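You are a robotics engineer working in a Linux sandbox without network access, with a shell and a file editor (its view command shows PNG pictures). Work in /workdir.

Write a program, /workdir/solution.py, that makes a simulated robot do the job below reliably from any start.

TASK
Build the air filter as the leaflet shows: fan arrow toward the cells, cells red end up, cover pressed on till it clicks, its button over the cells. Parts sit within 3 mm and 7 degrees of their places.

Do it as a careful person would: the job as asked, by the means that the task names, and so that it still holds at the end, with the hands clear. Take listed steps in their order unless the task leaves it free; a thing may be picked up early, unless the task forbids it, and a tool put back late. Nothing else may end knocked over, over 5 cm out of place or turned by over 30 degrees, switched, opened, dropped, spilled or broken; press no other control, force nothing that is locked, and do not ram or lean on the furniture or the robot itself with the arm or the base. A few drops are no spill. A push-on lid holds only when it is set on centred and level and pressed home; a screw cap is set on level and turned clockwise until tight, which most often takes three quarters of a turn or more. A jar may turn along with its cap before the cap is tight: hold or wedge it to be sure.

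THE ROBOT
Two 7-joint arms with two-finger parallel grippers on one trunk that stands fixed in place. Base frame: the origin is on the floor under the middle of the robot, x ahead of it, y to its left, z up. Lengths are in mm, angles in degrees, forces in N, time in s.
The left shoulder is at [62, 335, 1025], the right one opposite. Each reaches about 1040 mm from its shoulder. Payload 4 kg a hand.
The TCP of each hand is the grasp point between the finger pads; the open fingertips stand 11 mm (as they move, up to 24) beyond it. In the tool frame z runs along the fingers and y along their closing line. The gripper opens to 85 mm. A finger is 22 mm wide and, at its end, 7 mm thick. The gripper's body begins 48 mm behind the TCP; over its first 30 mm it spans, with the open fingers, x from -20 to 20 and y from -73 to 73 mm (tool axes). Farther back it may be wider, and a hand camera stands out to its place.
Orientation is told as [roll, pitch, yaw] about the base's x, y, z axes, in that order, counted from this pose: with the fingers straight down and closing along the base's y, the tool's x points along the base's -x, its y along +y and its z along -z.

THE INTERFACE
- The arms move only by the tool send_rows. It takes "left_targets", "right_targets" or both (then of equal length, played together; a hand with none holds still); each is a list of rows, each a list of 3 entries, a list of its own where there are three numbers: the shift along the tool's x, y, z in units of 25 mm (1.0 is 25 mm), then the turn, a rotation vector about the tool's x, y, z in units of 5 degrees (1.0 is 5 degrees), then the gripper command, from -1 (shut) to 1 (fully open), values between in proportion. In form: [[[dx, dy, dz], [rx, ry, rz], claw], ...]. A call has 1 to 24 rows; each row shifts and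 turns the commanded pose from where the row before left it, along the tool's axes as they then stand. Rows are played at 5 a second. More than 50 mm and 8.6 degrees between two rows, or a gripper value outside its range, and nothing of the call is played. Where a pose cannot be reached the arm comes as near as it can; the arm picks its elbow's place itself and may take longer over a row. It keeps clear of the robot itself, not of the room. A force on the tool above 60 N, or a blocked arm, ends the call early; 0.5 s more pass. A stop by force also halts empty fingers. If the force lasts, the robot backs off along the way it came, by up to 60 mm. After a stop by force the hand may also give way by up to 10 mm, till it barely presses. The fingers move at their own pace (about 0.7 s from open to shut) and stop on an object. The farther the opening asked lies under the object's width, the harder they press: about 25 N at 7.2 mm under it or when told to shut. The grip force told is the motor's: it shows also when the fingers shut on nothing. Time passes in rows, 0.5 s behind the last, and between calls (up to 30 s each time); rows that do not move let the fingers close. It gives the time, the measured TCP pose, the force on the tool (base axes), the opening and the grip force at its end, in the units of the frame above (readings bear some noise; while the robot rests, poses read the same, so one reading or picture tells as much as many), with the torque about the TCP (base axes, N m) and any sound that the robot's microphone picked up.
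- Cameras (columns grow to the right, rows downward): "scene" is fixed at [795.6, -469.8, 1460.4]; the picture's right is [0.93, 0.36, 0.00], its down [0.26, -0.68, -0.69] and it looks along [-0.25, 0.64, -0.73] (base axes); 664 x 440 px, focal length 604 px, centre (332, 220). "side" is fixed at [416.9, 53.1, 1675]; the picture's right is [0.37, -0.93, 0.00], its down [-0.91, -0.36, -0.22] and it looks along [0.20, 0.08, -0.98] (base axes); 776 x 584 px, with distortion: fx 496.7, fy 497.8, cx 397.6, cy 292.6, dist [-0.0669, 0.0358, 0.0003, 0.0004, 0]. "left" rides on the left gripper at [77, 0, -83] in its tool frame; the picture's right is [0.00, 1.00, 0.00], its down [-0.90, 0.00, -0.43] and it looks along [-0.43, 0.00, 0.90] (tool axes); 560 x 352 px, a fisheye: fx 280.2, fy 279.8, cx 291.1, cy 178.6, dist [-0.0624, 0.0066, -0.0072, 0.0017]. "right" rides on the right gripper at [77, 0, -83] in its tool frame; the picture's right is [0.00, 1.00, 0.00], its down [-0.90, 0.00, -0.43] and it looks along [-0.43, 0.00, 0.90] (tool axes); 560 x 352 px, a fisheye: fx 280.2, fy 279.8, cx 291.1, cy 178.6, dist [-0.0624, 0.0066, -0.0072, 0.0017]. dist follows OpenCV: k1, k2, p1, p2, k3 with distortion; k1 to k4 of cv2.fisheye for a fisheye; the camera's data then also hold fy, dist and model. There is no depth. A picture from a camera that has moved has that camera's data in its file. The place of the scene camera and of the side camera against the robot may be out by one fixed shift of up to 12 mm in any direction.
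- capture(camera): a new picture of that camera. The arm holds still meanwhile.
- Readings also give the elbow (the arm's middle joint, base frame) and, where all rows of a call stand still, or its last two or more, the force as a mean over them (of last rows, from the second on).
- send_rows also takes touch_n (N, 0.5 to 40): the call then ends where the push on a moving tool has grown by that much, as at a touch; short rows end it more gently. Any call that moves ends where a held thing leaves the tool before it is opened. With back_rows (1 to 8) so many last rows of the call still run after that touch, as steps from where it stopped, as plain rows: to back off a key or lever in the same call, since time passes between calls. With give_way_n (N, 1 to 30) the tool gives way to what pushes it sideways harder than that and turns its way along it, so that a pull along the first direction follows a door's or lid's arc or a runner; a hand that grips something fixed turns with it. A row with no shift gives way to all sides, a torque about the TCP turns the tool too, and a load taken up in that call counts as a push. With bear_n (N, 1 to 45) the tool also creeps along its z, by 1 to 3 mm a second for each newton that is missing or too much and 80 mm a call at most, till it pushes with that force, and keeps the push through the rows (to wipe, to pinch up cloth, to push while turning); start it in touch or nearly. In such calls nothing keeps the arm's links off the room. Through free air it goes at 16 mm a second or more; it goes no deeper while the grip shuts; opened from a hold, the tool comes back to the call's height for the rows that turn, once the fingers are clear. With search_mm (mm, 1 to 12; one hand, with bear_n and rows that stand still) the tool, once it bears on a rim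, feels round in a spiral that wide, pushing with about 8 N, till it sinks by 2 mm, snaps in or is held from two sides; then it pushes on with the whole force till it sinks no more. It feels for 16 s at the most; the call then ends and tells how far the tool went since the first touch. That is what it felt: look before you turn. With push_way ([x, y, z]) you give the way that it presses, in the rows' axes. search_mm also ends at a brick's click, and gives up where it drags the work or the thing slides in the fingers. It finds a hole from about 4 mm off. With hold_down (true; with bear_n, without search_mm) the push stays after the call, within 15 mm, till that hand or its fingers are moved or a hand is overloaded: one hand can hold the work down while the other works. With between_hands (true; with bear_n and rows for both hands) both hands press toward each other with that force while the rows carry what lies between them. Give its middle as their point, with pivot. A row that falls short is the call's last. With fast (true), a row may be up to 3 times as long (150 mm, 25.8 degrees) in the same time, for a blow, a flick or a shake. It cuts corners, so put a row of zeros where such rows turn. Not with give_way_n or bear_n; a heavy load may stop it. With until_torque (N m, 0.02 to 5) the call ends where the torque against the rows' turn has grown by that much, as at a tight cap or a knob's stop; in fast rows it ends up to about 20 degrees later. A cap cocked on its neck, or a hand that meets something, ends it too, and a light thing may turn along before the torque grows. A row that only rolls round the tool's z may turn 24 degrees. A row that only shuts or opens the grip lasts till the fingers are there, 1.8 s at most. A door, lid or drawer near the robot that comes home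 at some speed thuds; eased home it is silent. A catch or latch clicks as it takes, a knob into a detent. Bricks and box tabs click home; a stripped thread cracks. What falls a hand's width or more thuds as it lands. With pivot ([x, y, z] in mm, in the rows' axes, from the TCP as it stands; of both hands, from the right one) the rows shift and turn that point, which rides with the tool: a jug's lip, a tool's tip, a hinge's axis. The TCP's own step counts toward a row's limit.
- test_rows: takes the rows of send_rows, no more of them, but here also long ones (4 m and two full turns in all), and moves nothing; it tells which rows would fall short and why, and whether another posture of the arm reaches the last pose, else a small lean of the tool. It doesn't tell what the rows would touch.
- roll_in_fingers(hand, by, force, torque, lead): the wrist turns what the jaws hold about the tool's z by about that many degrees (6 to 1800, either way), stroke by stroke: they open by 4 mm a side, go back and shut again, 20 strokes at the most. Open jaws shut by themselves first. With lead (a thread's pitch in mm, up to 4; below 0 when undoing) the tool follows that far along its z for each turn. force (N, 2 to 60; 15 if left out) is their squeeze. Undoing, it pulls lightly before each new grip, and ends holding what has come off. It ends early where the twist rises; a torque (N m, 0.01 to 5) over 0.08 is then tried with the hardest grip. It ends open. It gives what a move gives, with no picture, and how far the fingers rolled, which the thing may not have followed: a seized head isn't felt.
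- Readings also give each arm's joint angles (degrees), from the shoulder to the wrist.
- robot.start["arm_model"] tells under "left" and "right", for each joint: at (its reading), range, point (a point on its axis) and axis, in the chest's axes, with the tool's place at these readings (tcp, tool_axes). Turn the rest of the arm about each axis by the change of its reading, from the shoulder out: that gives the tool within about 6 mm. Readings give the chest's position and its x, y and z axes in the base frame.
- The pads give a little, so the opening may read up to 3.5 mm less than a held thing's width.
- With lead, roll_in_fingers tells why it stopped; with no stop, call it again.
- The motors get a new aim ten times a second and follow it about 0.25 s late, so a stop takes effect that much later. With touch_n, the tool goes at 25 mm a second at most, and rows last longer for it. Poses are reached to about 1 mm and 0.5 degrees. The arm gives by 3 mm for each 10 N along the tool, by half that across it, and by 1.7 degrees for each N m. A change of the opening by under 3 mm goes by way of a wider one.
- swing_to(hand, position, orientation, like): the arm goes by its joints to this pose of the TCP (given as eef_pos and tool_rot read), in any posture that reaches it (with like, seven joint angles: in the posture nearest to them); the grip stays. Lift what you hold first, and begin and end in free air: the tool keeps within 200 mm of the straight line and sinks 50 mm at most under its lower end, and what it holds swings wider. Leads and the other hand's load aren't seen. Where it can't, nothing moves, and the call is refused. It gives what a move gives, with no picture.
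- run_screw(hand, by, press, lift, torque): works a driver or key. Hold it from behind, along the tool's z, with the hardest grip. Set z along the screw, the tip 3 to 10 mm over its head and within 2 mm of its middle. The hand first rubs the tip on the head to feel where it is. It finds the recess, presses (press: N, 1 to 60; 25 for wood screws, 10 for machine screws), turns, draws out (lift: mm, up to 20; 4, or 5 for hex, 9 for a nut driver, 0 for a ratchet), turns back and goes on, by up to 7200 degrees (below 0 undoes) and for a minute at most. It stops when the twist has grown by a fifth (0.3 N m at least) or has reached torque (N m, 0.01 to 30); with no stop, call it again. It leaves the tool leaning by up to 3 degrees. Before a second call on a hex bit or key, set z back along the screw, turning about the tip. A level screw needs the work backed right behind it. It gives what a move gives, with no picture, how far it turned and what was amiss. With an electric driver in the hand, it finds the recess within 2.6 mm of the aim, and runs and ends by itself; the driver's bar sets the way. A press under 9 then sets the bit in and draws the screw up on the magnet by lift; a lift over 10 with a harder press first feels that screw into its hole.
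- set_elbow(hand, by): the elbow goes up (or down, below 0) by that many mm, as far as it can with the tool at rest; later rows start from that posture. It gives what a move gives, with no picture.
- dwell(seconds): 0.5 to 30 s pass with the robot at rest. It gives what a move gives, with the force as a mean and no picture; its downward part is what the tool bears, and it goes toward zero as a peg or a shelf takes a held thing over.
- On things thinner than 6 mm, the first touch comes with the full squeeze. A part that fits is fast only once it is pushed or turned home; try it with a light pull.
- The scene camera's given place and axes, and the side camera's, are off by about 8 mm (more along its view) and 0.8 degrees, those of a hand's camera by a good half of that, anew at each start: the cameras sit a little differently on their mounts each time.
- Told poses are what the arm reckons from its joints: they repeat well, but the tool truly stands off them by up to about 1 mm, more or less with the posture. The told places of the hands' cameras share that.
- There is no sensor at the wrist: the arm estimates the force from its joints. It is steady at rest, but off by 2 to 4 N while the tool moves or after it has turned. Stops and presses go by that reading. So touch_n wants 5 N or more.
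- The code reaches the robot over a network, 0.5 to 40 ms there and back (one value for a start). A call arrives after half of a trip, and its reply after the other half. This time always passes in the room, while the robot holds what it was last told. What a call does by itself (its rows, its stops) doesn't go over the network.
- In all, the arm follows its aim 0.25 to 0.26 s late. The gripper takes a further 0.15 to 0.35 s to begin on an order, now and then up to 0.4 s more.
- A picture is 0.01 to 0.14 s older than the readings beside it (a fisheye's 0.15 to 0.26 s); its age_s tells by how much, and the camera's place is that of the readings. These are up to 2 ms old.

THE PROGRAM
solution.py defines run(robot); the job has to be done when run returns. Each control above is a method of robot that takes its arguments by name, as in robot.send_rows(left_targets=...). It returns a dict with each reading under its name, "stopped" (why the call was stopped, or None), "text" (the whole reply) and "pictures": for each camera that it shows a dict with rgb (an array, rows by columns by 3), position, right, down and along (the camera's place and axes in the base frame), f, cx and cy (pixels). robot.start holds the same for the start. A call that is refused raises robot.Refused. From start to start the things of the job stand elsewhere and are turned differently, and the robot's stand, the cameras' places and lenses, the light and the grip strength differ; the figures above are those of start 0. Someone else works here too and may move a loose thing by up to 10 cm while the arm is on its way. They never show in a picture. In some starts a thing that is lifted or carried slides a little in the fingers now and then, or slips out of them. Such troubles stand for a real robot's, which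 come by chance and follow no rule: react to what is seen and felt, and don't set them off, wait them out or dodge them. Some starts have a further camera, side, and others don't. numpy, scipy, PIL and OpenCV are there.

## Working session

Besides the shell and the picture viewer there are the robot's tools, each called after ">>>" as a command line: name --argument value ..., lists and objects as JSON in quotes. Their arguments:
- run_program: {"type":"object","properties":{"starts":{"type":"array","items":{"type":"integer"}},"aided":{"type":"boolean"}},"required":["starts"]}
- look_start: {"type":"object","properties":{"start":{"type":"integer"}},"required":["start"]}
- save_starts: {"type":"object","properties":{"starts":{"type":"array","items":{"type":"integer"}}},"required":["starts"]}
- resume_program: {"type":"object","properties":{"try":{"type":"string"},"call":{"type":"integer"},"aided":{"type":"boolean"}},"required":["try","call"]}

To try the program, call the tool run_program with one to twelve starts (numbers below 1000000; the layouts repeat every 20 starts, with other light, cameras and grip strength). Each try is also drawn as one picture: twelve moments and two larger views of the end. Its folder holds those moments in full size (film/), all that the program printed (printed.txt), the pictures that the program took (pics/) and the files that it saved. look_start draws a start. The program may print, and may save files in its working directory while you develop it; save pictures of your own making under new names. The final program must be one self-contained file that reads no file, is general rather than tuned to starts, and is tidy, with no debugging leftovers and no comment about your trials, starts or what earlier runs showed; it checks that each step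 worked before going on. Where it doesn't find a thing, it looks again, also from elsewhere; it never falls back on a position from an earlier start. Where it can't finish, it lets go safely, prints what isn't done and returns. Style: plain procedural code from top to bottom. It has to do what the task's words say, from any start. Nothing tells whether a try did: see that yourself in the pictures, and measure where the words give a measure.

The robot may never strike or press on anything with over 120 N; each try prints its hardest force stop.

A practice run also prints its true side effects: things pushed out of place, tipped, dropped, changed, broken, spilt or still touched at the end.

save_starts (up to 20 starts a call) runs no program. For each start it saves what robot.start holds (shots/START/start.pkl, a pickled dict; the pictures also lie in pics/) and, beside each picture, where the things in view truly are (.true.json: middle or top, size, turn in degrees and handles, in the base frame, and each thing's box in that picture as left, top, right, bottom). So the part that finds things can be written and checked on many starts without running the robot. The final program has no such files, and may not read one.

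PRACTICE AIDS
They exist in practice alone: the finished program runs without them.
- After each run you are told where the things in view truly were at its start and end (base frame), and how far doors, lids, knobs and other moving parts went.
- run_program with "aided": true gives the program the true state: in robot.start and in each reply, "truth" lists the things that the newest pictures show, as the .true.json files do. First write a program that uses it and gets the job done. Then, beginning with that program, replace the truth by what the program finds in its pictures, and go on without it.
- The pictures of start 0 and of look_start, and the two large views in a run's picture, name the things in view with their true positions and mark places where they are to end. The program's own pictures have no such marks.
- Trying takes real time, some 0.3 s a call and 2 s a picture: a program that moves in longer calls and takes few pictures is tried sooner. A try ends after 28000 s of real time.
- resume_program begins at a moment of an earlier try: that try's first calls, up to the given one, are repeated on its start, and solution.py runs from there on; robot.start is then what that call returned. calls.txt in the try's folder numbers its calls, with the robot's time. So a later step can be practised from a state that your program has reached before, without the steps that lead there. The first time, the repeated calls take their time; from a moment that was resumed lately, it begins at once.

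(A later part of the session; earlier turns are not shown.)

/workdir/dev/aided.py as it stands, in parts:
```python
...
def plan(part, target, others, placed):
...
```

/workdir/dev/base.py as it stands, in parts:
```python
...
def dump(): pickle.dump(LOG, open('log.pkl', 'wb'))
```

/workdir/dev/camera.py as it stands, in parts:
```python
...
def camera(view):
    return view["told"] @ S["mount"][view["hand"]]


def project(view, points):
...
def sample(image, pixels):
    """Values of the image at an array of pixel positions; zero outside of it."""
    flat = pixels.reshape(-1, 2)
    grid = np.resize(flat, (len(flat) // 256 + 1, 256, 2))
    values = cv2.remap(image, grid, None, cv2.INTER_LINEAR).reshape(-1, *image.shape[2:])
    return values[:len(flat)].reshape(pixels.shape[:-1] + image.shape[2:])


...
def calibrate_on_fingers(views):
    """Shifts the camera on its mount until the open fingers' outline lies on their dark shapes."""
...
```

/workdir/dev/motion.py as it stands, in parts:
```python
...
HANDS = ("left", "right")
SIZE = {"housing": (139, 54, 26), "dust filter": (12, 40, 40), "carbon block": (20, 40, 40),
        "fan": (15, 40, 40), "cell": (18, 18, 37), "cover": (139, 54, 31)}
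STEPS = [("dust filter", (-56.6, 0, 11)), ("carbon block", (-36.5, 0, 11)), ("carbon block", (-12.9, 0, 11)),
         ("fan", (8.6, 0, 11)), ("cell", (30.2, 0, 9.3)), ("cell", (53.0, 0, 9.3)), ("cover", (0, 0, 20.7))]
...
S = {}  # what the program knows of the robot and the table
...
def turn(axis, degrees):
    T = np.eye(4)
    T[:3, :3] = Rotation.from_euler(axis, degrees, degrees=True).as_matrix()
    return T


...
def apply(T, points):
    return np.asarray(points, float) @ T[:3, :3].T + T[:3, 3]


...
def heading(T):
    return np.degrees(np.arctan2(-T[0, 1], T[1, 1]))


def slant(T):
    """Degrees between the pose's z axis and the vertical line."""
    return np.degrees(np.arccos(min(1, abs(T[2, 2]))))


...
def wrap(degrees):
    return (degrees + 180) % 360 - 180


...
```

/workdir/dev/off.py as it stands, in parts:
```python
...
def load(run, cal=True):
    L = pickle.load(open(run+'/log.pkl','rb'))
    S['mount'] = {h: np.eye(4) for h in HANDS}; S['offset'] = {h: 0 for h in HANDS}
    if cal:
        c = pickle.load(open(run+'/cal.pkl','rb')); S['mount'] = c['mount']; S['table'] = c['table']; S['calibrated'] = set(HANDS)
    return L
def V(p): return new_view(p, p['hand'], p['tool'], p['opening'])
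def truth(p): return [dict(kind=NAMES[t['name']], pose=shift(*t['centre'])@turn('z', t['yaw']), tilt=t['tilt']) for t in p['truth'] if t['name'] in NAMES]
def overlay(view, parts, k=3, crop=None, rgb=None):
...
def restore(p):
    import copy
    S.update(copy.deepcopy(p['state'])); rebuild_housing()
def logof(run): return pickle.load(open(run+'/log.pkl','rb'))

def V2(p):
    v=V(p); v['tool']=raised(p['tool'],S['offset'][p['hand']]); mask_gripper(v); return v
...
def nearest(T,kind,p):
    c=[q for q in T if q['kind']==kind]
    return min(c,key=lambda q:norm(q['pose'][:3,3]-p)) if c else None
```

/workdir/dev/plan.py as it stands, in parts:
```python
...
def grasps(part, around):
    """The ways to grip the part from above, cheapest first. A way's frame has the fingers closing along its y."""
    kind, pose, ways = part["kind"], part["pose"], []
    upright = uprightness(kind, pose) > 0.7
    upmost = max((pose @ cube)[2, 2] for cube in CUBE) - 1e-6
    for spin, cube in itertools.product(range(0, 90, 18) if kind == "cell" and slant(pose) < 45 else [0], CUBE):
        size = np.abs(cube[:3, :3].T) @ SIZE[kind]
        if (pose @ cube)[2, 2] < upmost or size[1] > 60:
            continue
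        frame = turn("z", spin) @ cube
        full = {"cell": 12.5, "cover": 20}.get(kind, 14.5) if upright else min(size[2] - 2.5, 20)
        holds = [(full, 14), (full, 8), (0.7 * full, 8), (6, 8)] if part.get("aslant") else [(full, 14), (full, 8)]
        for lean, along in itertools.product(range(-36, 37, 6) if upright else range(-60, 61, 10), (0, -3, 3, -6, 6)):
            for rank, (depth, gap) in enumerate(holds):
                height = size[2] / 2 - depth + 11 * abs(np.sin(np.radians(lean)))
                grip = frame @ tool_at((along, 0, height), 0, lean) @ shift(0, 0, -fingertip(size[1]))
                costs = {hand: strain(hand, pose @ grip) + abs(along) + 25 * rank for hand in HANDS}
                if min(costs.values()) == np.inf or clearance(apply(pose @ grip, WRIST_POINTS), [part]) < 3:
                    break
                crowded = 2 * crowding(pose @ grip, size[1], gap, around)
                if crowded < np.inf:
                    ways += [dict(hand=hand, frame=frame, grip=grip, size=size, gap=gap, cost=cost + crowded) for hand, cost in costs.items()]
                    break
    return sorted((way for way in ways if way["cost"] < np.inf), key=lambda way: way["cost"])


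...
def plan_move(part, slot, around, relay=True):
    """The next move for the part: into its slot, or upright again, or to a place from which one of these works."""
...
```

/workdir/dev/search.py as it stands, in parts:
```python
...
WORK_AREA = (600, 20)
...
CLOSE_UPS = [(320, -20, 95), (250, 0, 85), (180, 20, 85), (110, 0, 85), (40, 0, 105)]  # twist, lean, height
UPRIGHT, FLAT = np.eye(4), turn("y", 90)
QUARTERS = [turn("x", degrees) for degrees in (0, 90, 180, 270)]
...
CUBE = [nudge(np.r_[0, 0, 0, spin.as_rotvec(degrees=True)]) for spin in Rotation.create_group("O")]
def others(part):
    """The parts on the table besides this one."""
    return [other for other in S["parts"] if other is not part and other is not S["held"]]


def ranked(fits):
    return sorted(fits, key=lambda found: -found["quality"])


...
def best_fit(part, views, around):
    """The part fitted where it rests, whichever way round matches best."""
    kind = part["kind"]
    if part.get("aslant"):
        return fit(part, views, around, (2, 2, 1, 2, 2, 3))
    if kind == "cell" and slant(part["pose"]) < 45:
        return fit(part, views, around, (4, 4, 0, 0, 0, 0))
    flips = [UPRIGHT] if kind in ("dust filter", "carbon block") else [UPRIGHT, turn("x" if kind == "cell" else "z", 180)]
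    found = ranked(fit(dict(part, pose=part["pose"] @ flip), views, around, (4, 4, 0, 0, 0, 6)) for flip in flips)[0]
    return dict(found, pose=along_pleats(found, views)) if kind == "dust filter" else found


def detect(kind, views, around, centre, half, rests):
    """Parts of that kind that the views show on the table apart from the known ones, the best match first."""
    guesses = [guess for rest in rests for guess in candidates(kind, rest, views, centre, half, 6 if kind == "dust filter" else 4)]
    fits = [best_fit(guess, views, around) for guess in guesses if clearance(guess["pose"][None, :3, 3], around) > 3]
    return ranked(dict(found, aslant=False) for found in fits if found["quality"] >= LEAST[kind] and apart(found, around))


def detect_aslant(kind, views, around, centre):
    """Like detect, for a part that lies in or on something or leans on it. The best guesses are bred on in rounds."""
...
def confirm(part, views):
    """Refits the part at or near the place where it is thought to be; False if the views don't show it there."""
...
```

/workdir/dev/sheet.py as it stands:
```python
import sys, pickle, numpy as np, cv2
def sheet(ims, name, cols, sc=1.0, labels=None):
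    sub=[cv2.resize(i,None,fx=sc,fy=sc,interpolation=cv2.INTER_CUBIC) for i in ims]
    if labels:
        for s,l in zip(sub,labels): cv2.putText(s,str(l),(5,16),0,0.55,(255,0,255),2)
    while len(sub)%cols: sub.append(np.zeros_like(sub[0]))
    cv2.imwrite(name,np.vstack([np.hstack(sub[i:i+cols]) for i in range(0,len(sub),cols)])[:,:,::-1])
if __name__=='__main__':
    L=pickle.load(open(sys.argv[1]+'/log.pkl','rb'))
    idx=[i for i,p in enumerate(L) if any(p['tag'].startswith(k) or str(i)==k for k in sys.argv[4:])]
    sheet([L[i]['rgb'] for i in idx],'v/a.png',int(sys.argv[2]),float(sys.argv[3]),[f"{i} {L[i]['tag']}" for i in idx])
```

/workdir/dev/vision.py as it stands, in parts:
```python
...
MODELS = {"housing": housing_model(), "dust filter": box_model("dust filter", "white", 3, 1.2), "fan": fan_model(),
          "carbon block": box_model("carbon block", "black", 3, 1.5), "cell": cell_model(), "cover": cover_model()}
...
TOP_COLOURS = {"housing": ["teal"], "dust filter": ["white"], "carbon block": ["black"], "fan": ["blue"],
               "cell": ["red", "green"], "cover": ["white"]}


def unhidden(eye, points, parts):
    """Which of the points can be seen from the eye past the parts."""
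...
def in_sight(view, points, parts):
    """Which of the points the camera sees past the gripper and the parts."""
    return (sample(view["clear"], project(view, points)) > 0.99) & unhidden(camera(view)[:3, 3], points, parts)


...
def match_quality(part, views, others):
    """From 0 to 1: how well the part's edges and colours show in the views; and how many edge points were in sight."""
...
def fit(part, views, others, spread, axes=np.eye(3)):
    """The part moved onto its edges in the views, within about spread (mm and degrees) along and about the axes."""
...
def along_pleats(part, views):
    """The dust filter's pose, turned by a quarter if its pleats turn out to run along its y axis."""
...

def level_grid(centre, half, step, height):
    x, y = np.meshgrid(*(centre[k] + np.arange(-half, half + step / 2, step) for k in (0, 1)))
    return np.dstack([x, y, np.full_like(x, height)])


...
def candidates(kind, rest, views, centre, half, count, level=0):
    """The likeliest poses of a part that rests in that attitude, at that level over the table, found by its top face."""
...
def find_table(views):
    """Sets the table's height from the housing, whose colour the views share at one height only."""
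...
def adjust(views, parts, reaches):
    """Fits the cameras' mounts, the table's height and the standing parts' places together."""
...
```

View /workdir/v/a.png

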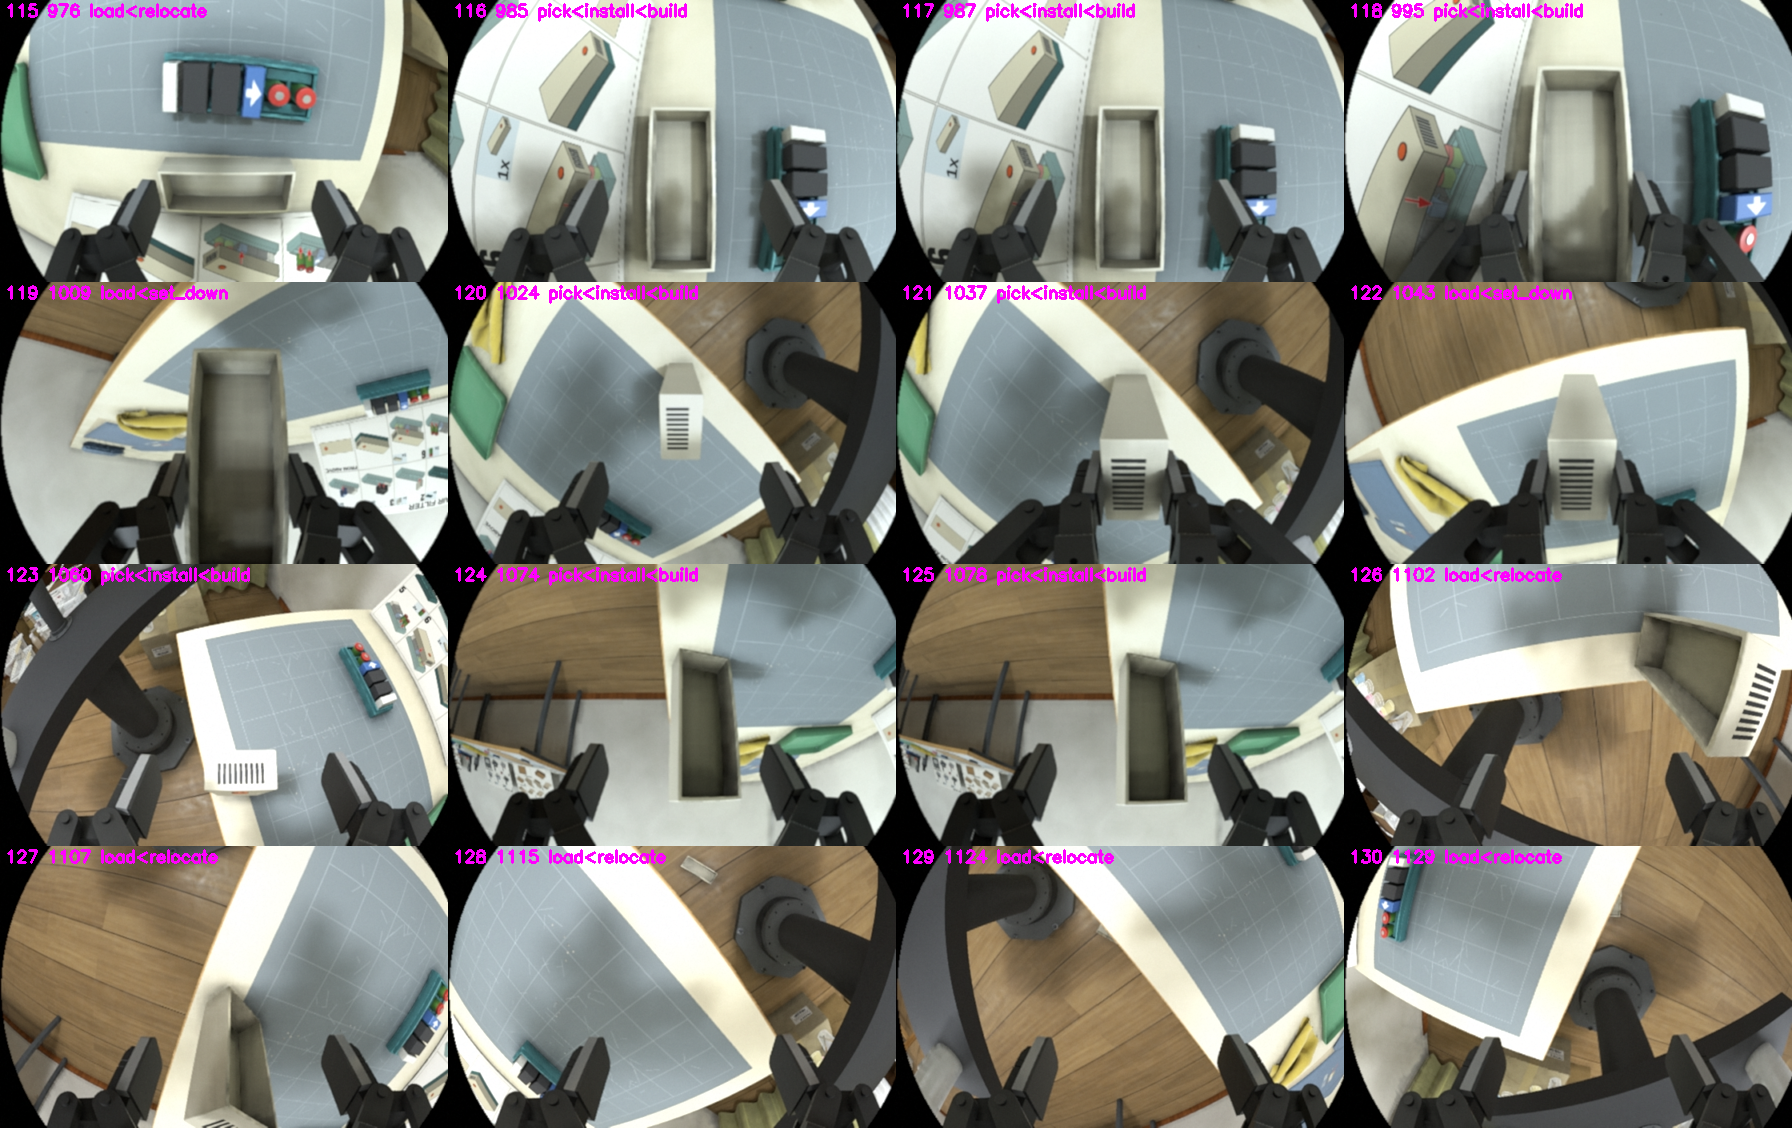

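```bash
cd /workdir; grep -h " stock " runs/01[0-3]*/notes.txt | sed 's/.*\[(/(/' | tr -d "'" | cut -c1-130 | head -30; grep -h "confirm cover" runs/01[0-3]*/notes.txt | awk '{print $5}' | sort -n | head -12 | tr '\n' ' '
python - <<'E'
s=open('/workdir/dev/vision.py').read()
s=s.replace('''def level_grid(centre''','''def by_arrow(part, views):
    """The fan's pose, turned about its x axis to the face that shows the arrow, or else to the next face out of sight."""
    spots = [(-1.5, 0, 20.4), (0, -2, 20.4), (0, 2, 20.4), (1.5, 0, 20.4)] + [(x, y, 20.4) for x in (-3, 3) for y in (-14, 14)]
    evidence = np.zeros(4)
    for view, k in itertools.product(views, range(4)):
        pose = part["pose"] @ QUARTERS[k]
        points, eye = apply(pose, spots), apply(inv(pose), camera(view)[:3, 3]) - (0, 0, 20)
        if eye[2] > 0.25 * norm(eye) and in_sight(view, points, []).all():
            arrow, face = np.log(sample(view["image"], project(view, points))[:, 0].reshape(2, 4).mean(1) + 10)
            evidence[k] += eye[2] / norm(eye) * (min(arrow - face, 1) - 0.3)
    return part["pose"] @ QUARTERS[evidence.argmax()]


def level_grid(centre''')
s=s.replace('''               "cell": ["red", "green"], "cover": ["white"]}
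''','''               "cell": ["red", "green"], "cover": ["white"]}
UPRIGHT, FLAT = np.eye(4), turn("y", 90)
QUARTERS = [turn("x", degrees) for degrees in (0, 90, 180, 270)]
''')
open('/workdir/dev/vision.py','w').write(s)
s=open('/workdir/dev/search.py').read()
a=s.index('UPRIGHT, FLAT = '); b=s.index('CUBE = ')
s=s[:a]+'''RESTS = {"housing": [UPRIGHT], "dust filter": [UPRIGHT, FLAT], "carbon block": [UPRIGHT, FLAT], "fan": [UPRIGHT, FLAT],
         "cell": [UPRIGHT, FLAT, QUARTERS[2]], "cover": QUARTERS + [FLAT, FLAT @ QUARTERS[2]]}
'''+s[b:]
a=s.index('    flips = [UPRIGHT]'); b=s.index('def detect(')
s=s[:a]+'''    spread = (4, 4, 0, 0, 0, 6)
    found = fit(part, views, around, spread)
    if kind == "carbon block":
        return found
    if kind == "dust filter":
        return dict(found, pose=along_pleats(found, views))
    if kind == "fan":
        part = found = fit(dict(part, pose=by_arrow(found, views)), views, around, spread)
    flipped = fit(dict(part, pose=part["pose"] @ turn("x" if kind == "cell" else "z", 180)), views, around, spread)
    return flipped if flipped["quality"] > 1.05 * found["quality"] else found


'''+s[b:]
open('/workdir/dev/search.py','w').write(s)
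s=open('/workdir/dev/plan.py').read()
s=s.replace('''    upmost = max((pose @ cube)[2, 2] for cube in CUBE) - 1e-6
    for spin, cube in itertools.product(range(0, 90, 18) if kind == "cell" and slant(pose) < 45 else [0], CUBE):
        size = np.abs(cube[:3, :3].T) @ SIZE[kind]
        if (pose @ cube)[2, 2] < upmost or size[1] > 60:
            continue
        frame = turn("z", spin) @ cube
''','''    frames = [(turn("z", spin) @ cube, cube) for spin in range(0, 90 if kind == "cell" else 1, 18) for cube in CUBE]
    upmost = max((pose @ frame)[2, 2] for frame, _ in frames) - 0.02
    for frame, cube in frames:
        size = np.abs(cube[:3, :3].T) @ SIZE[kind]
        if (pose @ frame)[2, 2] < upmost or size[1] > 60:
            continue
''')
open('/workdir/dev/plan.py','w').write(s)
E
cat > dev/t33.py <<'E'
exec(open('dev/off.py').read())
# arrow evidence on hover pictures of the fan
for run in sys.argv[1:]:
    L=logof(run)
    for i,p in enumerate(L):
        if len(p['state']['placed'])==3 and p['tag'].startswith('pick') and not p['state']['held']:
            restore(p); S['housing']=S['parts'][0]; part=[q for q in S['parts'] if q['kind']=='fan'][0]; z0=part['pose'][:3,2].copy(); x0=part['pose'][:3,0].copy()
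            r=confirm(part,[V(p)]); t=nearest(truth(p),'fan',part['pose'][:3,3])
            print(run[5:],i,r,'%.2f'%part['quality'],'z',z0.round(1),'->',part['pose'][:3,2].round(1),'x.x0 %.0f'%(x0@part['pose'][:3,0]),t and (t['tilt'], round(float(wrap(heading(t['pose'])-heading(part['pose']))))))
E
python dev/t33.py runs/013_start5 runs/013_start7 runs/010_*
```

```text
(hou, 0.42), (cov, 0.63), (car, 0.67), (car, 0.61), (fan, 0.53), (cel, 0.49), (cel, 0.47), (dus, 0.6)]
(hou, 0.44), (cov, 0.5), (car, 0.77), (car, 0.76), (fan, 0.7), (cel, 0.57), (cel, 0.56), (dus, 0.58)]
(hou, 0.42), (cov, 0.68), (car, 0.7), (car, 0.66), (fan, 0.56), (cel, 0.55), (cel, 0.48), (dus, 0.61)]
(hou, 0.52), (cov, 0.76), (car, 0.77), (car, 0.75), (fan, 0.56), (cel, 0.7), (cel, 0.68), (dus, 0.66)]
(hou, 0.38), (cov, 0.6), (car, 0.67), (car, 0.57), (fan, 0.44), (cel, 0.53), (cel, 0.44), (dus, 0.67)]
(hou, 0.43), (cov, 0.57), (car, 0.78), (car, 0.73), (fan, 0.57), (cel, 0.6), (cel, 0.58), (dus, 0.58)]
(hou, 0.44), (cov, 0.44), (car, 0.8), (car, 0.76), (fan, 0.65), (cel, 0.66), (cel, 0.59), (dus, 0.62)]
(hou, 0.42), (cov, 0.6), (car, 0.7), (car, 0.56), (fan, 0.55), (cel, 0.59), (cel, 0.54), (dus, 0.53)]
(hou, 0.39), (cov, 0.45), (car, 0.73), (car, 0.71), (fan, 0.55), (cel, 0.59), (cel, 0.54), (dus, 0.58)]
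(hou, 0.54), (cov, 0.6), (car, 0.77), (car, 0.71), (fan, 0.62), (cel, 0.71), (cel, 0.62), (dus, 0.73)]
(hou, 0.37), (cov, 0.46), (car, 0.75), (car, 0.73), (fan, 0.65), (cel, 0.65), (cel, 0.63), (dus, 0.65)]
(hou, 0.42), (cov, 0.39), (car, 0.72), (car, 0.55), (fan, 0.48), (cel, 0.51), (cel, 0.48), (dus, 0.62)]
(hou, 0.48), (cov, 0.61), (car, 0.83), (car, 0.81), (fan, 0.69), (cel, 0.67), (cel, 0.63), (dus, 0.6)]
(hou, 0.41), (cov, 0.49), (car, 0.77), (car, 0.67), (fan, 0.49), (cel, 0.58), (cel, 0.55), (dus, 0.59)]
(hou, 0.47), (cov, 0.57), (car, 0.81), (car, 0.78), (fan, 0.66), (cel, 0.6), (cel, 0.58), (dus, 0.55)]
(hou, 0.29), (cov, 0.39), (car, 0.75), (car, 0.73), (fan, 0.52), (cel, 0.57), (cel, 0.53), (dus, 0.54)]
(hou, 0.43), (cov, 0.58), (car, 0.77), (car, 0.71), (fan, 0.6), (cel, 0.63), (cel, 0.61), (dus, 0.58)]
(hou, 0.36), (cov, 0.51), (car, 0.78), (car, 0.76), (fan, 0.43), (cel, 0.65), (cel, 0.56), (dus, 0.56)]
(hou, 0.43), (cov, 0.58), (car, 0.78), (car, 0.76), (fan, 0.71), (cel, 0.58), (cel, 0.55), (dus, 0.75)]
(hou, 0.41), (cov, 0.64), (car, 0.7), (car, 0.55), (fan, 0.56), (cel, 0.57), (cel, 0.55), (dus, 0.65)]
(hou, 0.5), (cov, 0.7), (car, 0.83), (car, 0.81), (fan, 0.69), (cel, 0.66), (cel, 0.62), (dus, 0.72)]
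(hou, 0.45), (cov, 0.7), (car, 0.81), (car, 0.78), (fan, 0.66), (cel, 0.6), (cel, 0.58), (dus, 0.74)]
(hou, 0.24), (cov, 0.37), (car, 0.64), (car, 0.63), (fan, 0.44), (cel, 0.57), (cel, 0.47), (dus, 0.71)]
(hou, 0.44), (cov, 0.69), (car, 0.77), (car, 0.71), (fan, 0.59), (cel, 0.63), (cel, 0.62), (dus, 0.72)]
(hou, 0.43), (cov, 0.59), (car, 0.77), (car, 0.77), (fan, 0.7), (cel, 0.58), (cel, 0.57), (dus, 0.75)]
(hou, 0.41), (cov, 0.63), (car, 0.68), (car, 0.55), (fan, 0.55), (cel, 0.58), (cel, 0.54), (dus, 0.65)]
(hou, 0.47), (cov, 0.74), (car, 0.83), (car, 0.81), (fan, 0.69), (cel, 0.65), (cel, 0.62), (dus, 0.75)]
(hou, 0.44), (cov, 0.66), (car, 0.8), (car, 0.78), (fan, 0.68), (cel, 0.59), (cel, 0.58), (dus, 0.74)]
(hou, 0.28), (cov, 0.42), (car, 0.75), (car, 0.74), (fan, 0.53), (cel, 0.55), (cel, 0.51), (dus, 0.71)]
(hou, 0.39), (cov, 0.74), (car, 0.78), (car, 0.72), (fan, 0.59), (cel, 0.63), (cel, 0.63), (dus, 0.71)]
0.28 0.29 0.3 0.31 0.31 0.31 0.31 0.32 0.33 0.33 0.35 0.38 013_start5 56 True 0.79 z [0. 0. 1.] -> [0. 0. 1.] x.x0 1 (0, 0)
013_start5 61 True 0.73 z [ 0.2 -1.   0. ] -> [ 0.2 -1.   0. ] x.x0 1 (90, -100)
013_start5 64 True 0.55 z [0. 0. 1.] -> [ 0. -1.  0.] x.x0 1 (90, -117)
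013_start5 65 True 0.59 z [ 0. -0. -1.] -> [ 0. -0. -1.] x.x0 1 (90, 180)
013_start5 66 True 0.63 z [ 0. -0. -1.] -> [ 0. -0. -1.] x.x0 1 (90, 0)
013_start5 69 True 0.67 z [ 0.9  0.5 -0. ] -> [ 0.9  0.5 -0. ] x.x0 1 None
013_start5 70 True 0.59 z [ 0.9  0.5 -0. ] -> [ 0.9  0.5 -0. ] x.x0 1 None
013_start5 73 True 0.52 z [ 0. -0.  1.] -> [ 1. -0.  0.] x.x0 1 (90, -46)
013_start5 74 True 0.63 z [-1.  0. -0.] -> [ 0.  0. -1.] x.x0 1 (90, 0)
013_start5 75 True 0.60 z [-1.  0. -0.] -> [ 1. -0.  0.] x.x0 1 (90, -35)
013_start5 78 True 0.59 z [ 0. -0.  1.] -> [-0.9 -0.5  0. ] x.x0 1 (180, 20)
013_start5 79 True 0.64 z [-0.9 -0.5 -0. ] -> [-0.  0. -1.] x.x0 1 (180, -180)
013_start5 82 True 0.56 z [0. 0. 1.] -> [0.9 0.5 0. ] x.x0 1 (90, 45)
013_start5 83 True 0.61 z [-0.9 -0.5 -0. ] -> [-0.  0. -1.] x.x0 1 (90, 0)
013_start5 84 True 0.62 z [-0.9 -0.5 -0. ] -> [0.9 0.5 0. ] x.x0 1 (90, -35)
013_start5 87 True 0.61 z [ 0. -0.  1.] -> [-0.9 -0.5  0. ] x.x0 1 (180, 18)
013_start5 88 True 0.62 z [-0.9 -0.5 -0. ] -> [0.9 0.5 0. ] x.x0 1 (180, -180)
013_start7 51 True 0.63 z [0. 0. 1.] -> [0. 0. 1.] x.x0 1 (0, 0)
013_start7 58 True 0.62 z [ 0.9 -0.5 -0. ] -> [ 0.9 -0.5 -0. ] x.x0 1 (90, 105)
013_start7 61 True 0.57 z [0.9 0.5 0. ] -> [ 0.5 -0.9  0. ] x.x0 1 (90, -87)
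013_start7 62 True 0.58 z [0.9 0.5 0. ] -> [-0.5  0.9 -0. ] x.x0 1 (90, -87)
013_start7 65 True 0.49 z [-0. -0.  1.] -> [ 0.9 -0.5  0. ] x.x0 1 (90, 115)
013_start7 66 True 0.72 z [-0.9  0.5 -0. ] -> [-0.9  0.5 -0. ] x.x0 -1 (90, 151)
013_start7 67 True 0.68 z [-0.9  0.5 -0. ] -> [-0.9  0.5 -0. ] x.x0 1 (90, 151)
013_start7 70 True 0.72 z [0. 0. 1.] -> [0. 0. 1.] x.x0 1 (0, 0)
010_start0 35 True 0.72 z [0. 0. 1.] -> [0. 0. 1.] x.x0 1 (0, 0)
010_start1 35 True 0.72 z [0. 0. 1.] -> [0. 0. 1.] x.x0 1 (0, -1)
010_start12 35 True 0.76 z [0. 0. 1.] -> [0. 0. 1.] x.x0 1 (0, -1)
010_start13 38 True 0.68 z [0. 0. 1.] -> [0. 0. 1.] x.x0 1 (0, 1)
010_start3 36 True 0.72 z [0. 0. 1.] -> [0. 0. 1.] x.x0 -1 (0, 0)
010_start3 37 True 0.73 z [0. 0. 1.] -> [0. 0. 1.] x.x0 1 (0, 0)
010_start6 42 True 0.76 z [0. 0. 1.] -> [0. 0. 1.] x.x0 1 (0, 0)
```

```bash
cd /workdir; timeout 560 python dev/t32.py runs/013_start8 2>&1 | tail -8
```

```text
start8 582.1 carbon block 5 | table q0.41 e13.5 tilt 0/82 1s | aslant q0.57 e1.1 tilt 98/82 10s plan ('right', -90, 211, 8) 1s
start8 644.9 carbon block 5 | table q0.38 e14.1 tilt 0/82 1s | aslant q0.57 e1.4 tilt 98/82 9s plan ('left', -90, 216, 8) 1s
start8 705.6 carbon block 5 | table q0.39 e12.6 tilt 0/83 1s | aslant q0.55 e12.6 tilt 86/83 10s plan ('right', 90, 169, 14) 1s
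start8 762.9 carbon block 5 | table - 1s | aslant q0.75 e0.4 tilt 123/83 9s plan ('left', 90, 194, 8) 1s
start8 908.3 carbon block 5 | table - 0s | aslant q0.73 e0.9 tilt 0/0 9s plan ('left', 0, 2, 14) 1s
start8 1037.6 fan 5 | table - 1s | aslant q0.59 e1.2 tilt 87/87 10s plan ('right', 90, 212, 8) 1s
start8 1194.9 cell 5 | table - 1s | aslant q0.68 e0.1 tilt 0/0 10s plan ('left', 0, 18, 14) 3s
start8 1321.3 cell 5 | table - 1s | aslant q0.73 e0.6 tilt 61/61 8s plan None 1s
```

```bash
cd /workdir; grep -H "confirm cover" runs/01[0-2]*/notes.txt | awk '$5<0.42' | cut -c1-150; grep -H " stock " runs/01[0-3]*/notes.txt | grep "hou', 0.2" | cut -c1-40; cat > dev/t34.py <<'E'
exec(open('dev/off.py').read())
L=logof('runs/013_start8'); P=[p for p in L if p['t']>1320]; restore(P[0]); views=[V(p) for p in P]
S['housing']=S['parts'][0]; c=np.mean([v['tool'][:3,3] for v in views],0)
part=min([q for q in S['parts'] if q['kind']=='cell'],key=lambda q:norm(q['pose'][:2,3]-c[:2]))
part.update(detect_aslant('cell',views,others(part),part['pose'][:3,3])[0]); print((inv(S['housing']['pose'])@part['pose']).round(2))
pickle.dump(part,open('/tmp/cell.pkl','wb'))
w=grasps(part,others(part)); print(len(w))
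sheet([p['rgb'] for p in P[:4]],'v/a.png',2,1.4,['']*4)
E
python dev/t34.py
```

```text
runs/012_start8/notes.txt:562 confirm cover True 0.31 104 err [-0.5  0.3  0.5] tilt 180
runs/012_start8/notes.txt:565 confirm cover True 0.31 125 err [-0.7  0.3  0.5] tilt 180
runs/012_start8/notes.txt:599 confirm cover True 0.31 125 err [-0.1 -0.2  0.5] tilt 180
runs/012_start8/notes.txt:601 confirm cover True 0.31 125 err [ 0.  -0.2  0.5] tilt 180
runs/012_start8/notes.txt:749 confirm cover True 0.32 125 err [-0.4  0.1  0.5] tilt 180
runs/012_start8/notes.txt:756 confirm cover True 0.3 125 err [-0.3 -0.1  0.5] tilt 180
runs/012_start8/notes.txt:764 confirm cover True 0.33 125 err [-0.3  0.1  0.5] tilt 180
runs/012_start8/notes.txt:771 confirm cover True 0.29 125 err [-0.2 -0.2  0.5] tilt 180
runs/011_start7/notes.txt:194 stock True
runs/012_start7/notes.txt:116 stock True
runs/013_start7/notes.txt:190 stock True
[[ 0.27 -0.96  0.01 52.45]
 [ 0.47  0.12 -0.87 -6.42]
 [ 0.84  0.24  0.49 17.4 ]
 [ 0.    0.    0.    1.  ]]
0
```

View /workdir/v/a.png

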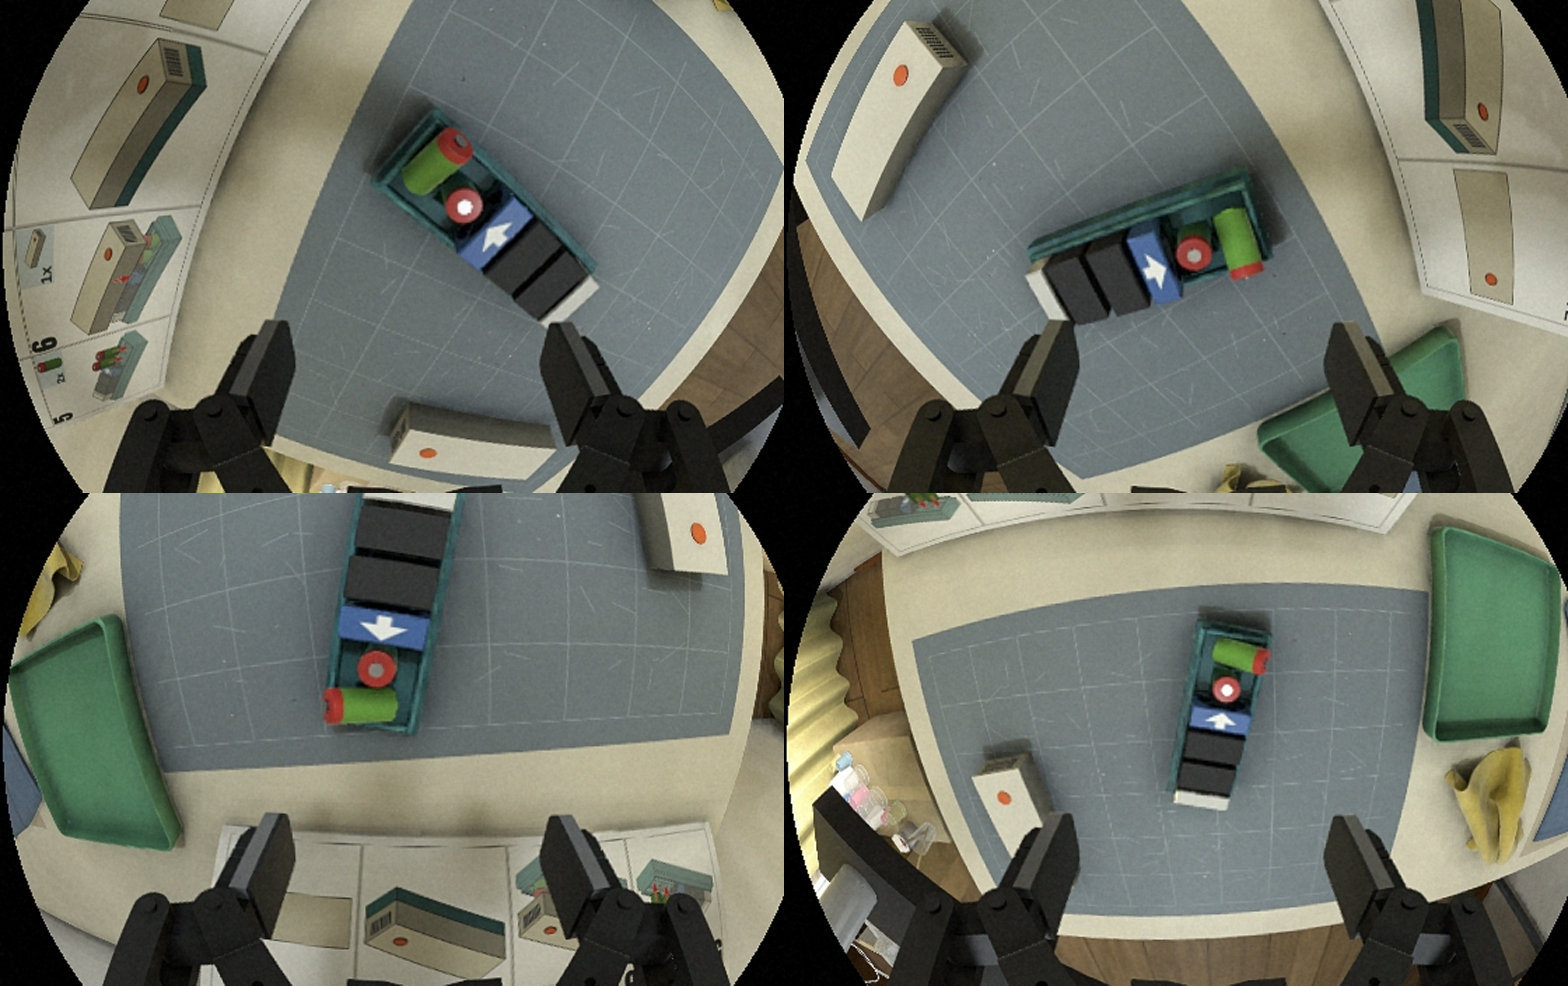

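```bash
cd /workdir; python - <<'E'
s=open('/workdir/dev/plan.py').read()
s=s.replace('''        holds = [(full, 14), (full, 8), (0.7 * full, 8), (6, 8)] if part.get("aslant") else [(full, 14), (full, 8)]
        for lean, along in itertools.product(range(-36, 37, 6) if upright else range(-60, 61, 10), (0, -3, 3, -6, 6)):
''','''        holds, alongs = [(full, 14), (full, 8)], [0, -3, 3, -6, 6]
        if part.get("aslant"):
            holds, alongs = holds + [(0.7 * full, 8), (6, 8)], alongs + [along for along in (-12, 12, -18, 18) if size[0] > 30]
        for lean, along in itertools.product(range(-36, 37, 6) if upright else range(-60, 61, 10), alongs):
''')
open('/workdir/dev/plan.py','w').write(s)
E
cat > dev/t34.py <<'E'
exec(open('dev/off.py').read())
L=logof('runs/013_start8'); P=[p for p in L if p['t']>1320]; restore(P[0])
S['housing']=S['parts'][0]; part=pickle.load(open('/tmp/cell.pkl','rb')); S['parts']=[q for q in S['parts'] if q['kind']!='cell']+[part]
t=time.time(); w=grasps(part,others(part)); print(len(w),time.time()-t); r=plan_move(part,STEPS[5][1],others(part)); print(r and (r['hand'],r['tip'],r['cost'],r['grip'][:3,3],slant(part['pose']@r['grip'])))
for run in ['runs/013_start7','runs/011_start7','runs/011_start4','runs/010_start3']:
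    L=logof(run); P=[p for p in L if 'sweep' in p['tag']][:10]
    restore(P[0]); S['mount']={h:np.eye(4) for h in HANDS}; views=[V(p) for p in P]
    for h in HANDS: calibrate_on_fingers([v for v in views if v['hand']==h])
    find_table(views); print(run,'table %.1f'%S['table'],end=' ')
    fits=ranked(best_fit(g,views,[]) for g in candidates('housing',UPRIGHT,views,WORK_AREA,400,4)); print([(round(float(f['quality']),2),f['pose'][:2,3].round().tolist()) for f in fits])
    h=fits[0]; adjust(views,[h],(5,4,3,2)); print('  adjusted %.2f'%match_quality(h,views,[])[0],'table %.1f'%S['table'], 'flip %.2f'%match_quality(dict(h,pose=h['pose']@turn('z',180)),views,[])[0])
    if run=='runs/013_start7': sheet([overlay(v,[h],3,(h['pose'][:3,3],220,170)) for v in views],'v/a.png',5,0.8,['']*10)
E
python dev/t34.py
```

```text
8 0.9346084594726562
('left', 0, np.float64(49.931336935060116), array([19.02377712,  6.18119988, 26.27688747]), np.float64(9.22248249864353))
runs/013_start7 table 726.4 [(0.22, [541.0, -82.0]), (0.09, [536.0, -93.0]), (0.09, [549.0, -68.0]), (0.07, [551.0, -85.0])]
  adjusted 0.26 table 726.4 flip 0.10
runs/011_start7 table 726.3 [(0.2, [541.0, -80.0]), (0.11, [534.0, -97.0]), (0.09, [549.0, -68.0]), (0.07, [547.0, -83.0])]
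  adjusted 0.29 table 728.4 flip 0.11
runs/011_start4 table 729.4 [(0.41, [614.0, 65.0]), (0.14, [599.0, 57.0]), (0.09, [626.0, 74.0]), (0.08, [610.0, 73.0])]
  adjusted 0.54 table 730.4 flip 0.13
runs/010_start3 table 729.5 [(0.38, [658.0, 141.0]), (0.27, [675.0, 149.0]), (0.1, [645.0, 134.0]), (0.09, [660.0, 133.0])]
  adjusted 0.47 table 730.5 flip 0.13
```

View /workdir/v/a.png

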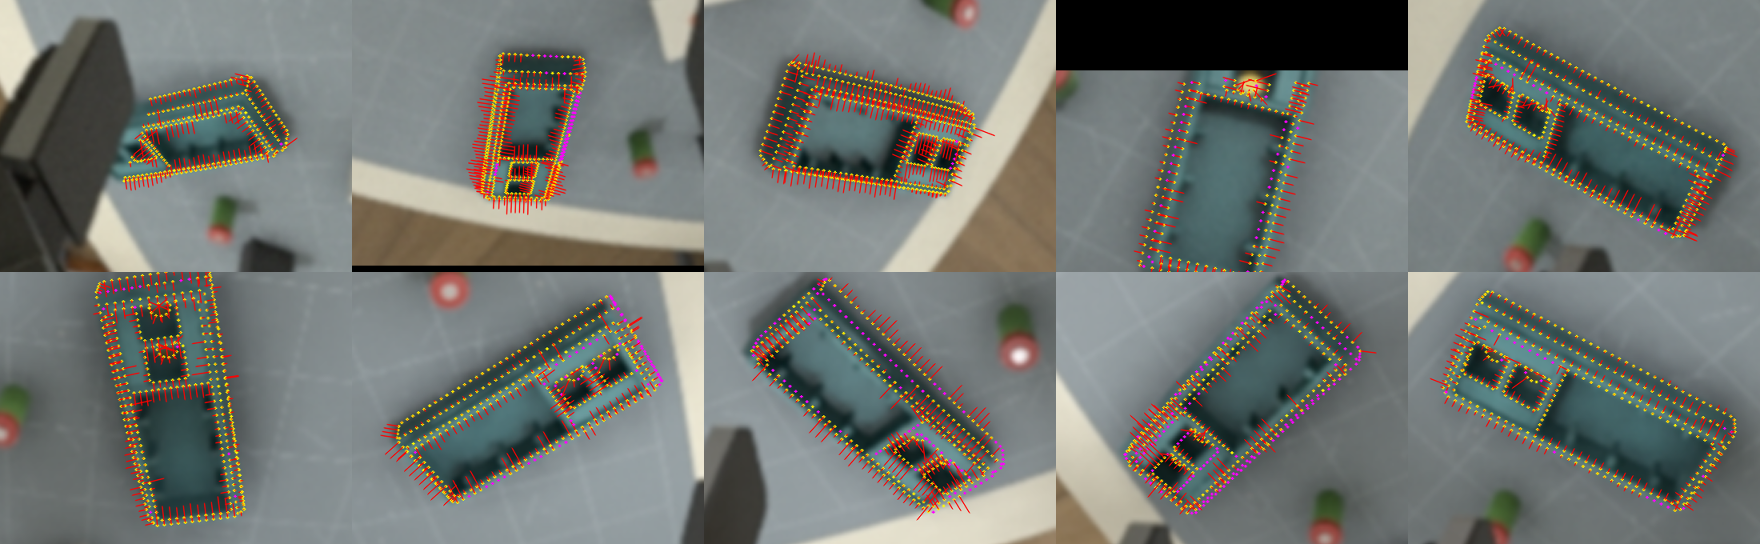

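```bash
cd /workdir; cat > dev/t35.py <<'E'
exec(open('dev/off.py').read())
seen=set()
for run in sorted(glob.glob('runs/01[01]_*')):
    L=logof(run); k=next(i for i,p in enumerate(L) if p['tag'].startswith('pick')); restore(L[k]); out=run[9:].ljust(8)
    for h in HANDS:
        views=[V2(p) for p in L[:k] if p['hand']==h]; out+=' |'
        for kind,colour in (('housing','teal'),('housing','yellow'),('fan','blue'),('cell','green'),('cell','red'),('cover','orange')):
            part=[q for q in S['parts'] if q['kind']==kind][0]; skin=[s for c,s in MODELS[kind]['skin'] if c==colour][0]; pts=apply(part['pose'],skin)
            rgb=np.vstack([sample(v['image'],project(v,pts))[in_sight(v,pts,S['parts'])] for v in views]); sh=np.hstack([sample(v['colours'][colour],project(v,pts))[in_sight(v,pts,S['parts'])] for v in views])
            lg=np.log(rgb+20); ch=lg[:,0]-lg[:,1]+1j*(lg[:,2]-lg[:,1]); 
            out+=' %s%4.0f/%.2f/%.1f'%(colour[0],(np.angle(np.median(ch.real)+1j*np.median(ch.imag),deg=True)+90)%360-90 if colour in('teal','blue') else np.angle(np.median(ch.real)+1j*np.median(ch.imag),deg=True),np.median(abs(ch)),sh.mean()) if colour in ('teal','yellow','orange') else ' %s%.1f'%(colour[0],sh.mean())
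        g=level_grid(S['bench'].mean((0,1)),100,10,S['table']); rgb=np.vstack([sample(v['image'],project(v,g))[sample(v['clear'],project(v,g))>0.99] for v in views]); lg=np.log(np.median(rgb,0)+20)
        out+=' mat %.2f,%.2f'%(lg[0]-lg[1],lg[2]-lg[1])
    print(out)
E
python dev/t35.py; grep -H "confirm housing" runs/01[0-3]*/notes.txt | awk '{print $5, $1}' | sort -n | head -8 | cut -c1-40
```

```text
start0   | t 187/0.32/0.9 y -78/0.73/0.7 b0.7 g0.7 r0.9 o -45/0.78/1.0 mat -0.05,-0.05 | t 190/0.31/0.8 y -77/0.67/0.7 b0.7 g0.6 r0.9 o -45/0.69/1.0 mat -0.02,-0.06
start1   | t 170/0.38/1.0 y -88/0.39/0.5 b1.0 g0.5 r0.9 o -34/0.58/0.9 mat -0.12,0.08 | t 171/0.39/1.0 y 172/0.44/0.0 b0.9 g0.6 r0.9 o -38/0.58/1.0 mat -0.11,0.06
start12  | t 177/0.33/0.9 y -86/0.52/0.5 b0.8 g0.6 r0.8 o -39/0.75/1.0 mat -0.10,0.02 | t 182/0.34/0.9 y -86/0.43/0.5 b0.7 g0.6 r0.7 o -40/0.57/0.9 mat -0.10,-0.02
start13  | t 180/0.32/0.9 y -78/0.58/0.6 b0.8 g0.7 r0.9 o -39/0.80/1.0 mat -0.04,-0.01 | t 186/0.32/0.9 y -94/0.35/0.4 b0.6 g0.7 r0.8 o -41/0.70/1.0 mat -0.02,-0.06
start3   | t 185/0.32/0.9 y -78/0.58/0.5 b0.8 g0.7 r0.9 o -38/0.68/1.0 mat -0.07,-0.00 | t 184/0.34/0.9 y-127/0.31/0.3 b0.8 g0.6 r0.8 o -44/0.60/1.0 mat -0.08,-0.02
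start6   | t 180/0.30/0.8 y -75/0.79/0.7 b0.8 g0.6 r0.8 o -43/0.60/1.0 mat -0.03,0.01 | t 179/0.32/0.8 y -80/0.41/0.5 b0.7 g0.5 r0.8 o -44/0.59/1.0 mat -0.06,0.02
start10  | t 173/0.21/0.5 y 174/0.14/0.2 b0.7 g0.8 r0.9 o -38/0.70/1.0 mat -0.09,0.02 | t 176/0.35/1.0 y -81/0.48/0.6 b0.8 g0.7 r0.8 o -38/0.57/0.9 mat -0.09,0.03
start11  | t 176/0.38/1.0 y-167/0.39/0.4 b0.8 g0.6 r0.8 o -42/0.65/1.0 mat -0.10,0.04 | t 177/0.37/0.9 y nan/nan/nan b0.8 g0.7 r0.8 o -43/0.59/0.9 mat -0.07,0.02
start14  | t 179/0.32/0.9 y -84/0.50/0.6 b0.8 g0.6 r0.9 o -42/0.74/1.0 mat -0.07,0.03 | t 182/0.32/0.8 y -77/0.60/0.7 b0.8 g0.6 r0.8 o -38/0.44/0.7 mat -0.07,0.01
start15  | t 183/0.36/0.9 y -81/0.70/0.8 b0.8 g0.8 r0.9 o -42/0.62/1.0 mat -0.08,-0.02 | t 182/0.36/1.0 y-156/0.33/0.1 b0.7 g0.8 r0.8 o -43/0.73/1.0 mat -0.08,-0.01
start17  | t 184/0.30/0.9 y -77/0.81/0.7 b0.8 g0.8 r0.8 o -41/0.78/1.0 mat -0.05,-0.02 | t 181/0.33/0.9 y -85/0.47/0.5 b0.9 g0.8 r0.7 o -40/0.72/1.0 mat -0.09,0.01
start18  | t 187/0.26/0.7 y -75/0.74/0.7 b0.8 g0.6 r0.9 o -40/0.79/1.0 mat -0.03,-0.03 | t 183/0.32/0.9 y -86/0.56/0.6 b0.8 g0.7 r0.9 o -42/0.78/1.0 mat -0.09,-0.02
start2   | t 173/0.37/1.0 y -78/0.77/0.7 b0.9 g0.6 r0.9 o -40/0.74/1.0 mat -0.10,0.04 | t 181/0.32/0.9 y -80/0.66/0.7 b0.8 g0.6 r0.8 o -40/0.74/1.0 mat -0.07,0.01
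start4   | t 193/0.28/0.8 y -84/0.48/0.5 b0.5 g0.7 r0.7 o -43/0.74/1.0 mat -0.03,-0.05 | t 188/0.31/0.9 y -78/0.65/0.6 b0.6 g0.7 r0.8 o -46/0.63/1.0 mat -0.06,-0.03
start5   | t 175/0.37/1.0 y -83/0.58/0.7 b0.9 g0.5 r0.8 o -39/0.68/1.0 mat -0.12,0.04 | t 175/0.37/1.0 y -80/0.70/0.7 b0.8 g0.6 r0.9 o -40/0.66/1.0 mat -0.12,0.03
start7   | t 179/0.31/0.9 y -82/0.70/0.7 b0.8 g0.6 r0.9 o -37/0.68/1.0 mat -0.06,0.01 | t 178/0.31/0.9 y-114/0.28/0.3 b0.8 g0.6 r0.9 o -37/0.72/1.0 mat -0.06,0.01
start8   | t 182/0.33/0.9 y-104/0.35/0.5 b0.7 g0.7 r0.9 o -40/0.77/1.0 mat -0.07,0.01 | t 182/0.34/0.9 y -94/0.42/0.5 b0.7 g0.7 r0.8 o -41/0.75/1.0 mat -0.06,-0.00
start9   | t 190/0.29/0.8 y -77/0.82/0.7 b0.5 g0.7 r0.9 o -42/0.82/1.0 mat -0.03,-0.06 | t 196/0.29/0.7 y -81/0.54/0.6 b0.5 g0.7 r0.8 o -43/0.85/1.0 mat -0.02,-0.09
0.26 runs/012_start7/notes.txt:460
0.3 runs/012_start2/notes.txt:392
0.3 runs/012_start5/notes.txt:431
0.31 runs/012_start5/notes.txt:497
0.32 runs/012_start2/notes.txt:809
0.32 runs/012_start5/notes.txt:585
0.34 runs/012_start5/notes.txt:739
0.34 runs/012_start7/notes.txt:490
numpy/_core/fromnumeric.py:3860: RuntimeWarning: Mean of empty slice.
  return _methods._mean(a, axis=axis, dtype=dtype,
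numpy/_core/_methods.py:144: RuntimeWarning: invalid value encountered in divide
  ret = ret.dtype.type(ret / rcount)
/workdir/dev/t35.py:11: RuntimeWarning: Mean of empty slice.
  out+=' %s%4.0f/%.2f/%.1f'%(colour[0],(np.angle(np.median(ch.real)+1j*np.median(ch.imag),deg=True)+90)%360-90 if colour in('teal','blue') else np.angle(np.median(ch.real)+1j*np.median(ch.imag),deg=True),np.median(abs(ch)),sh.mean()) if colour in ('teal','yellow','orange') else ' %s%.1f'%(colour[0],sh.mean())
```

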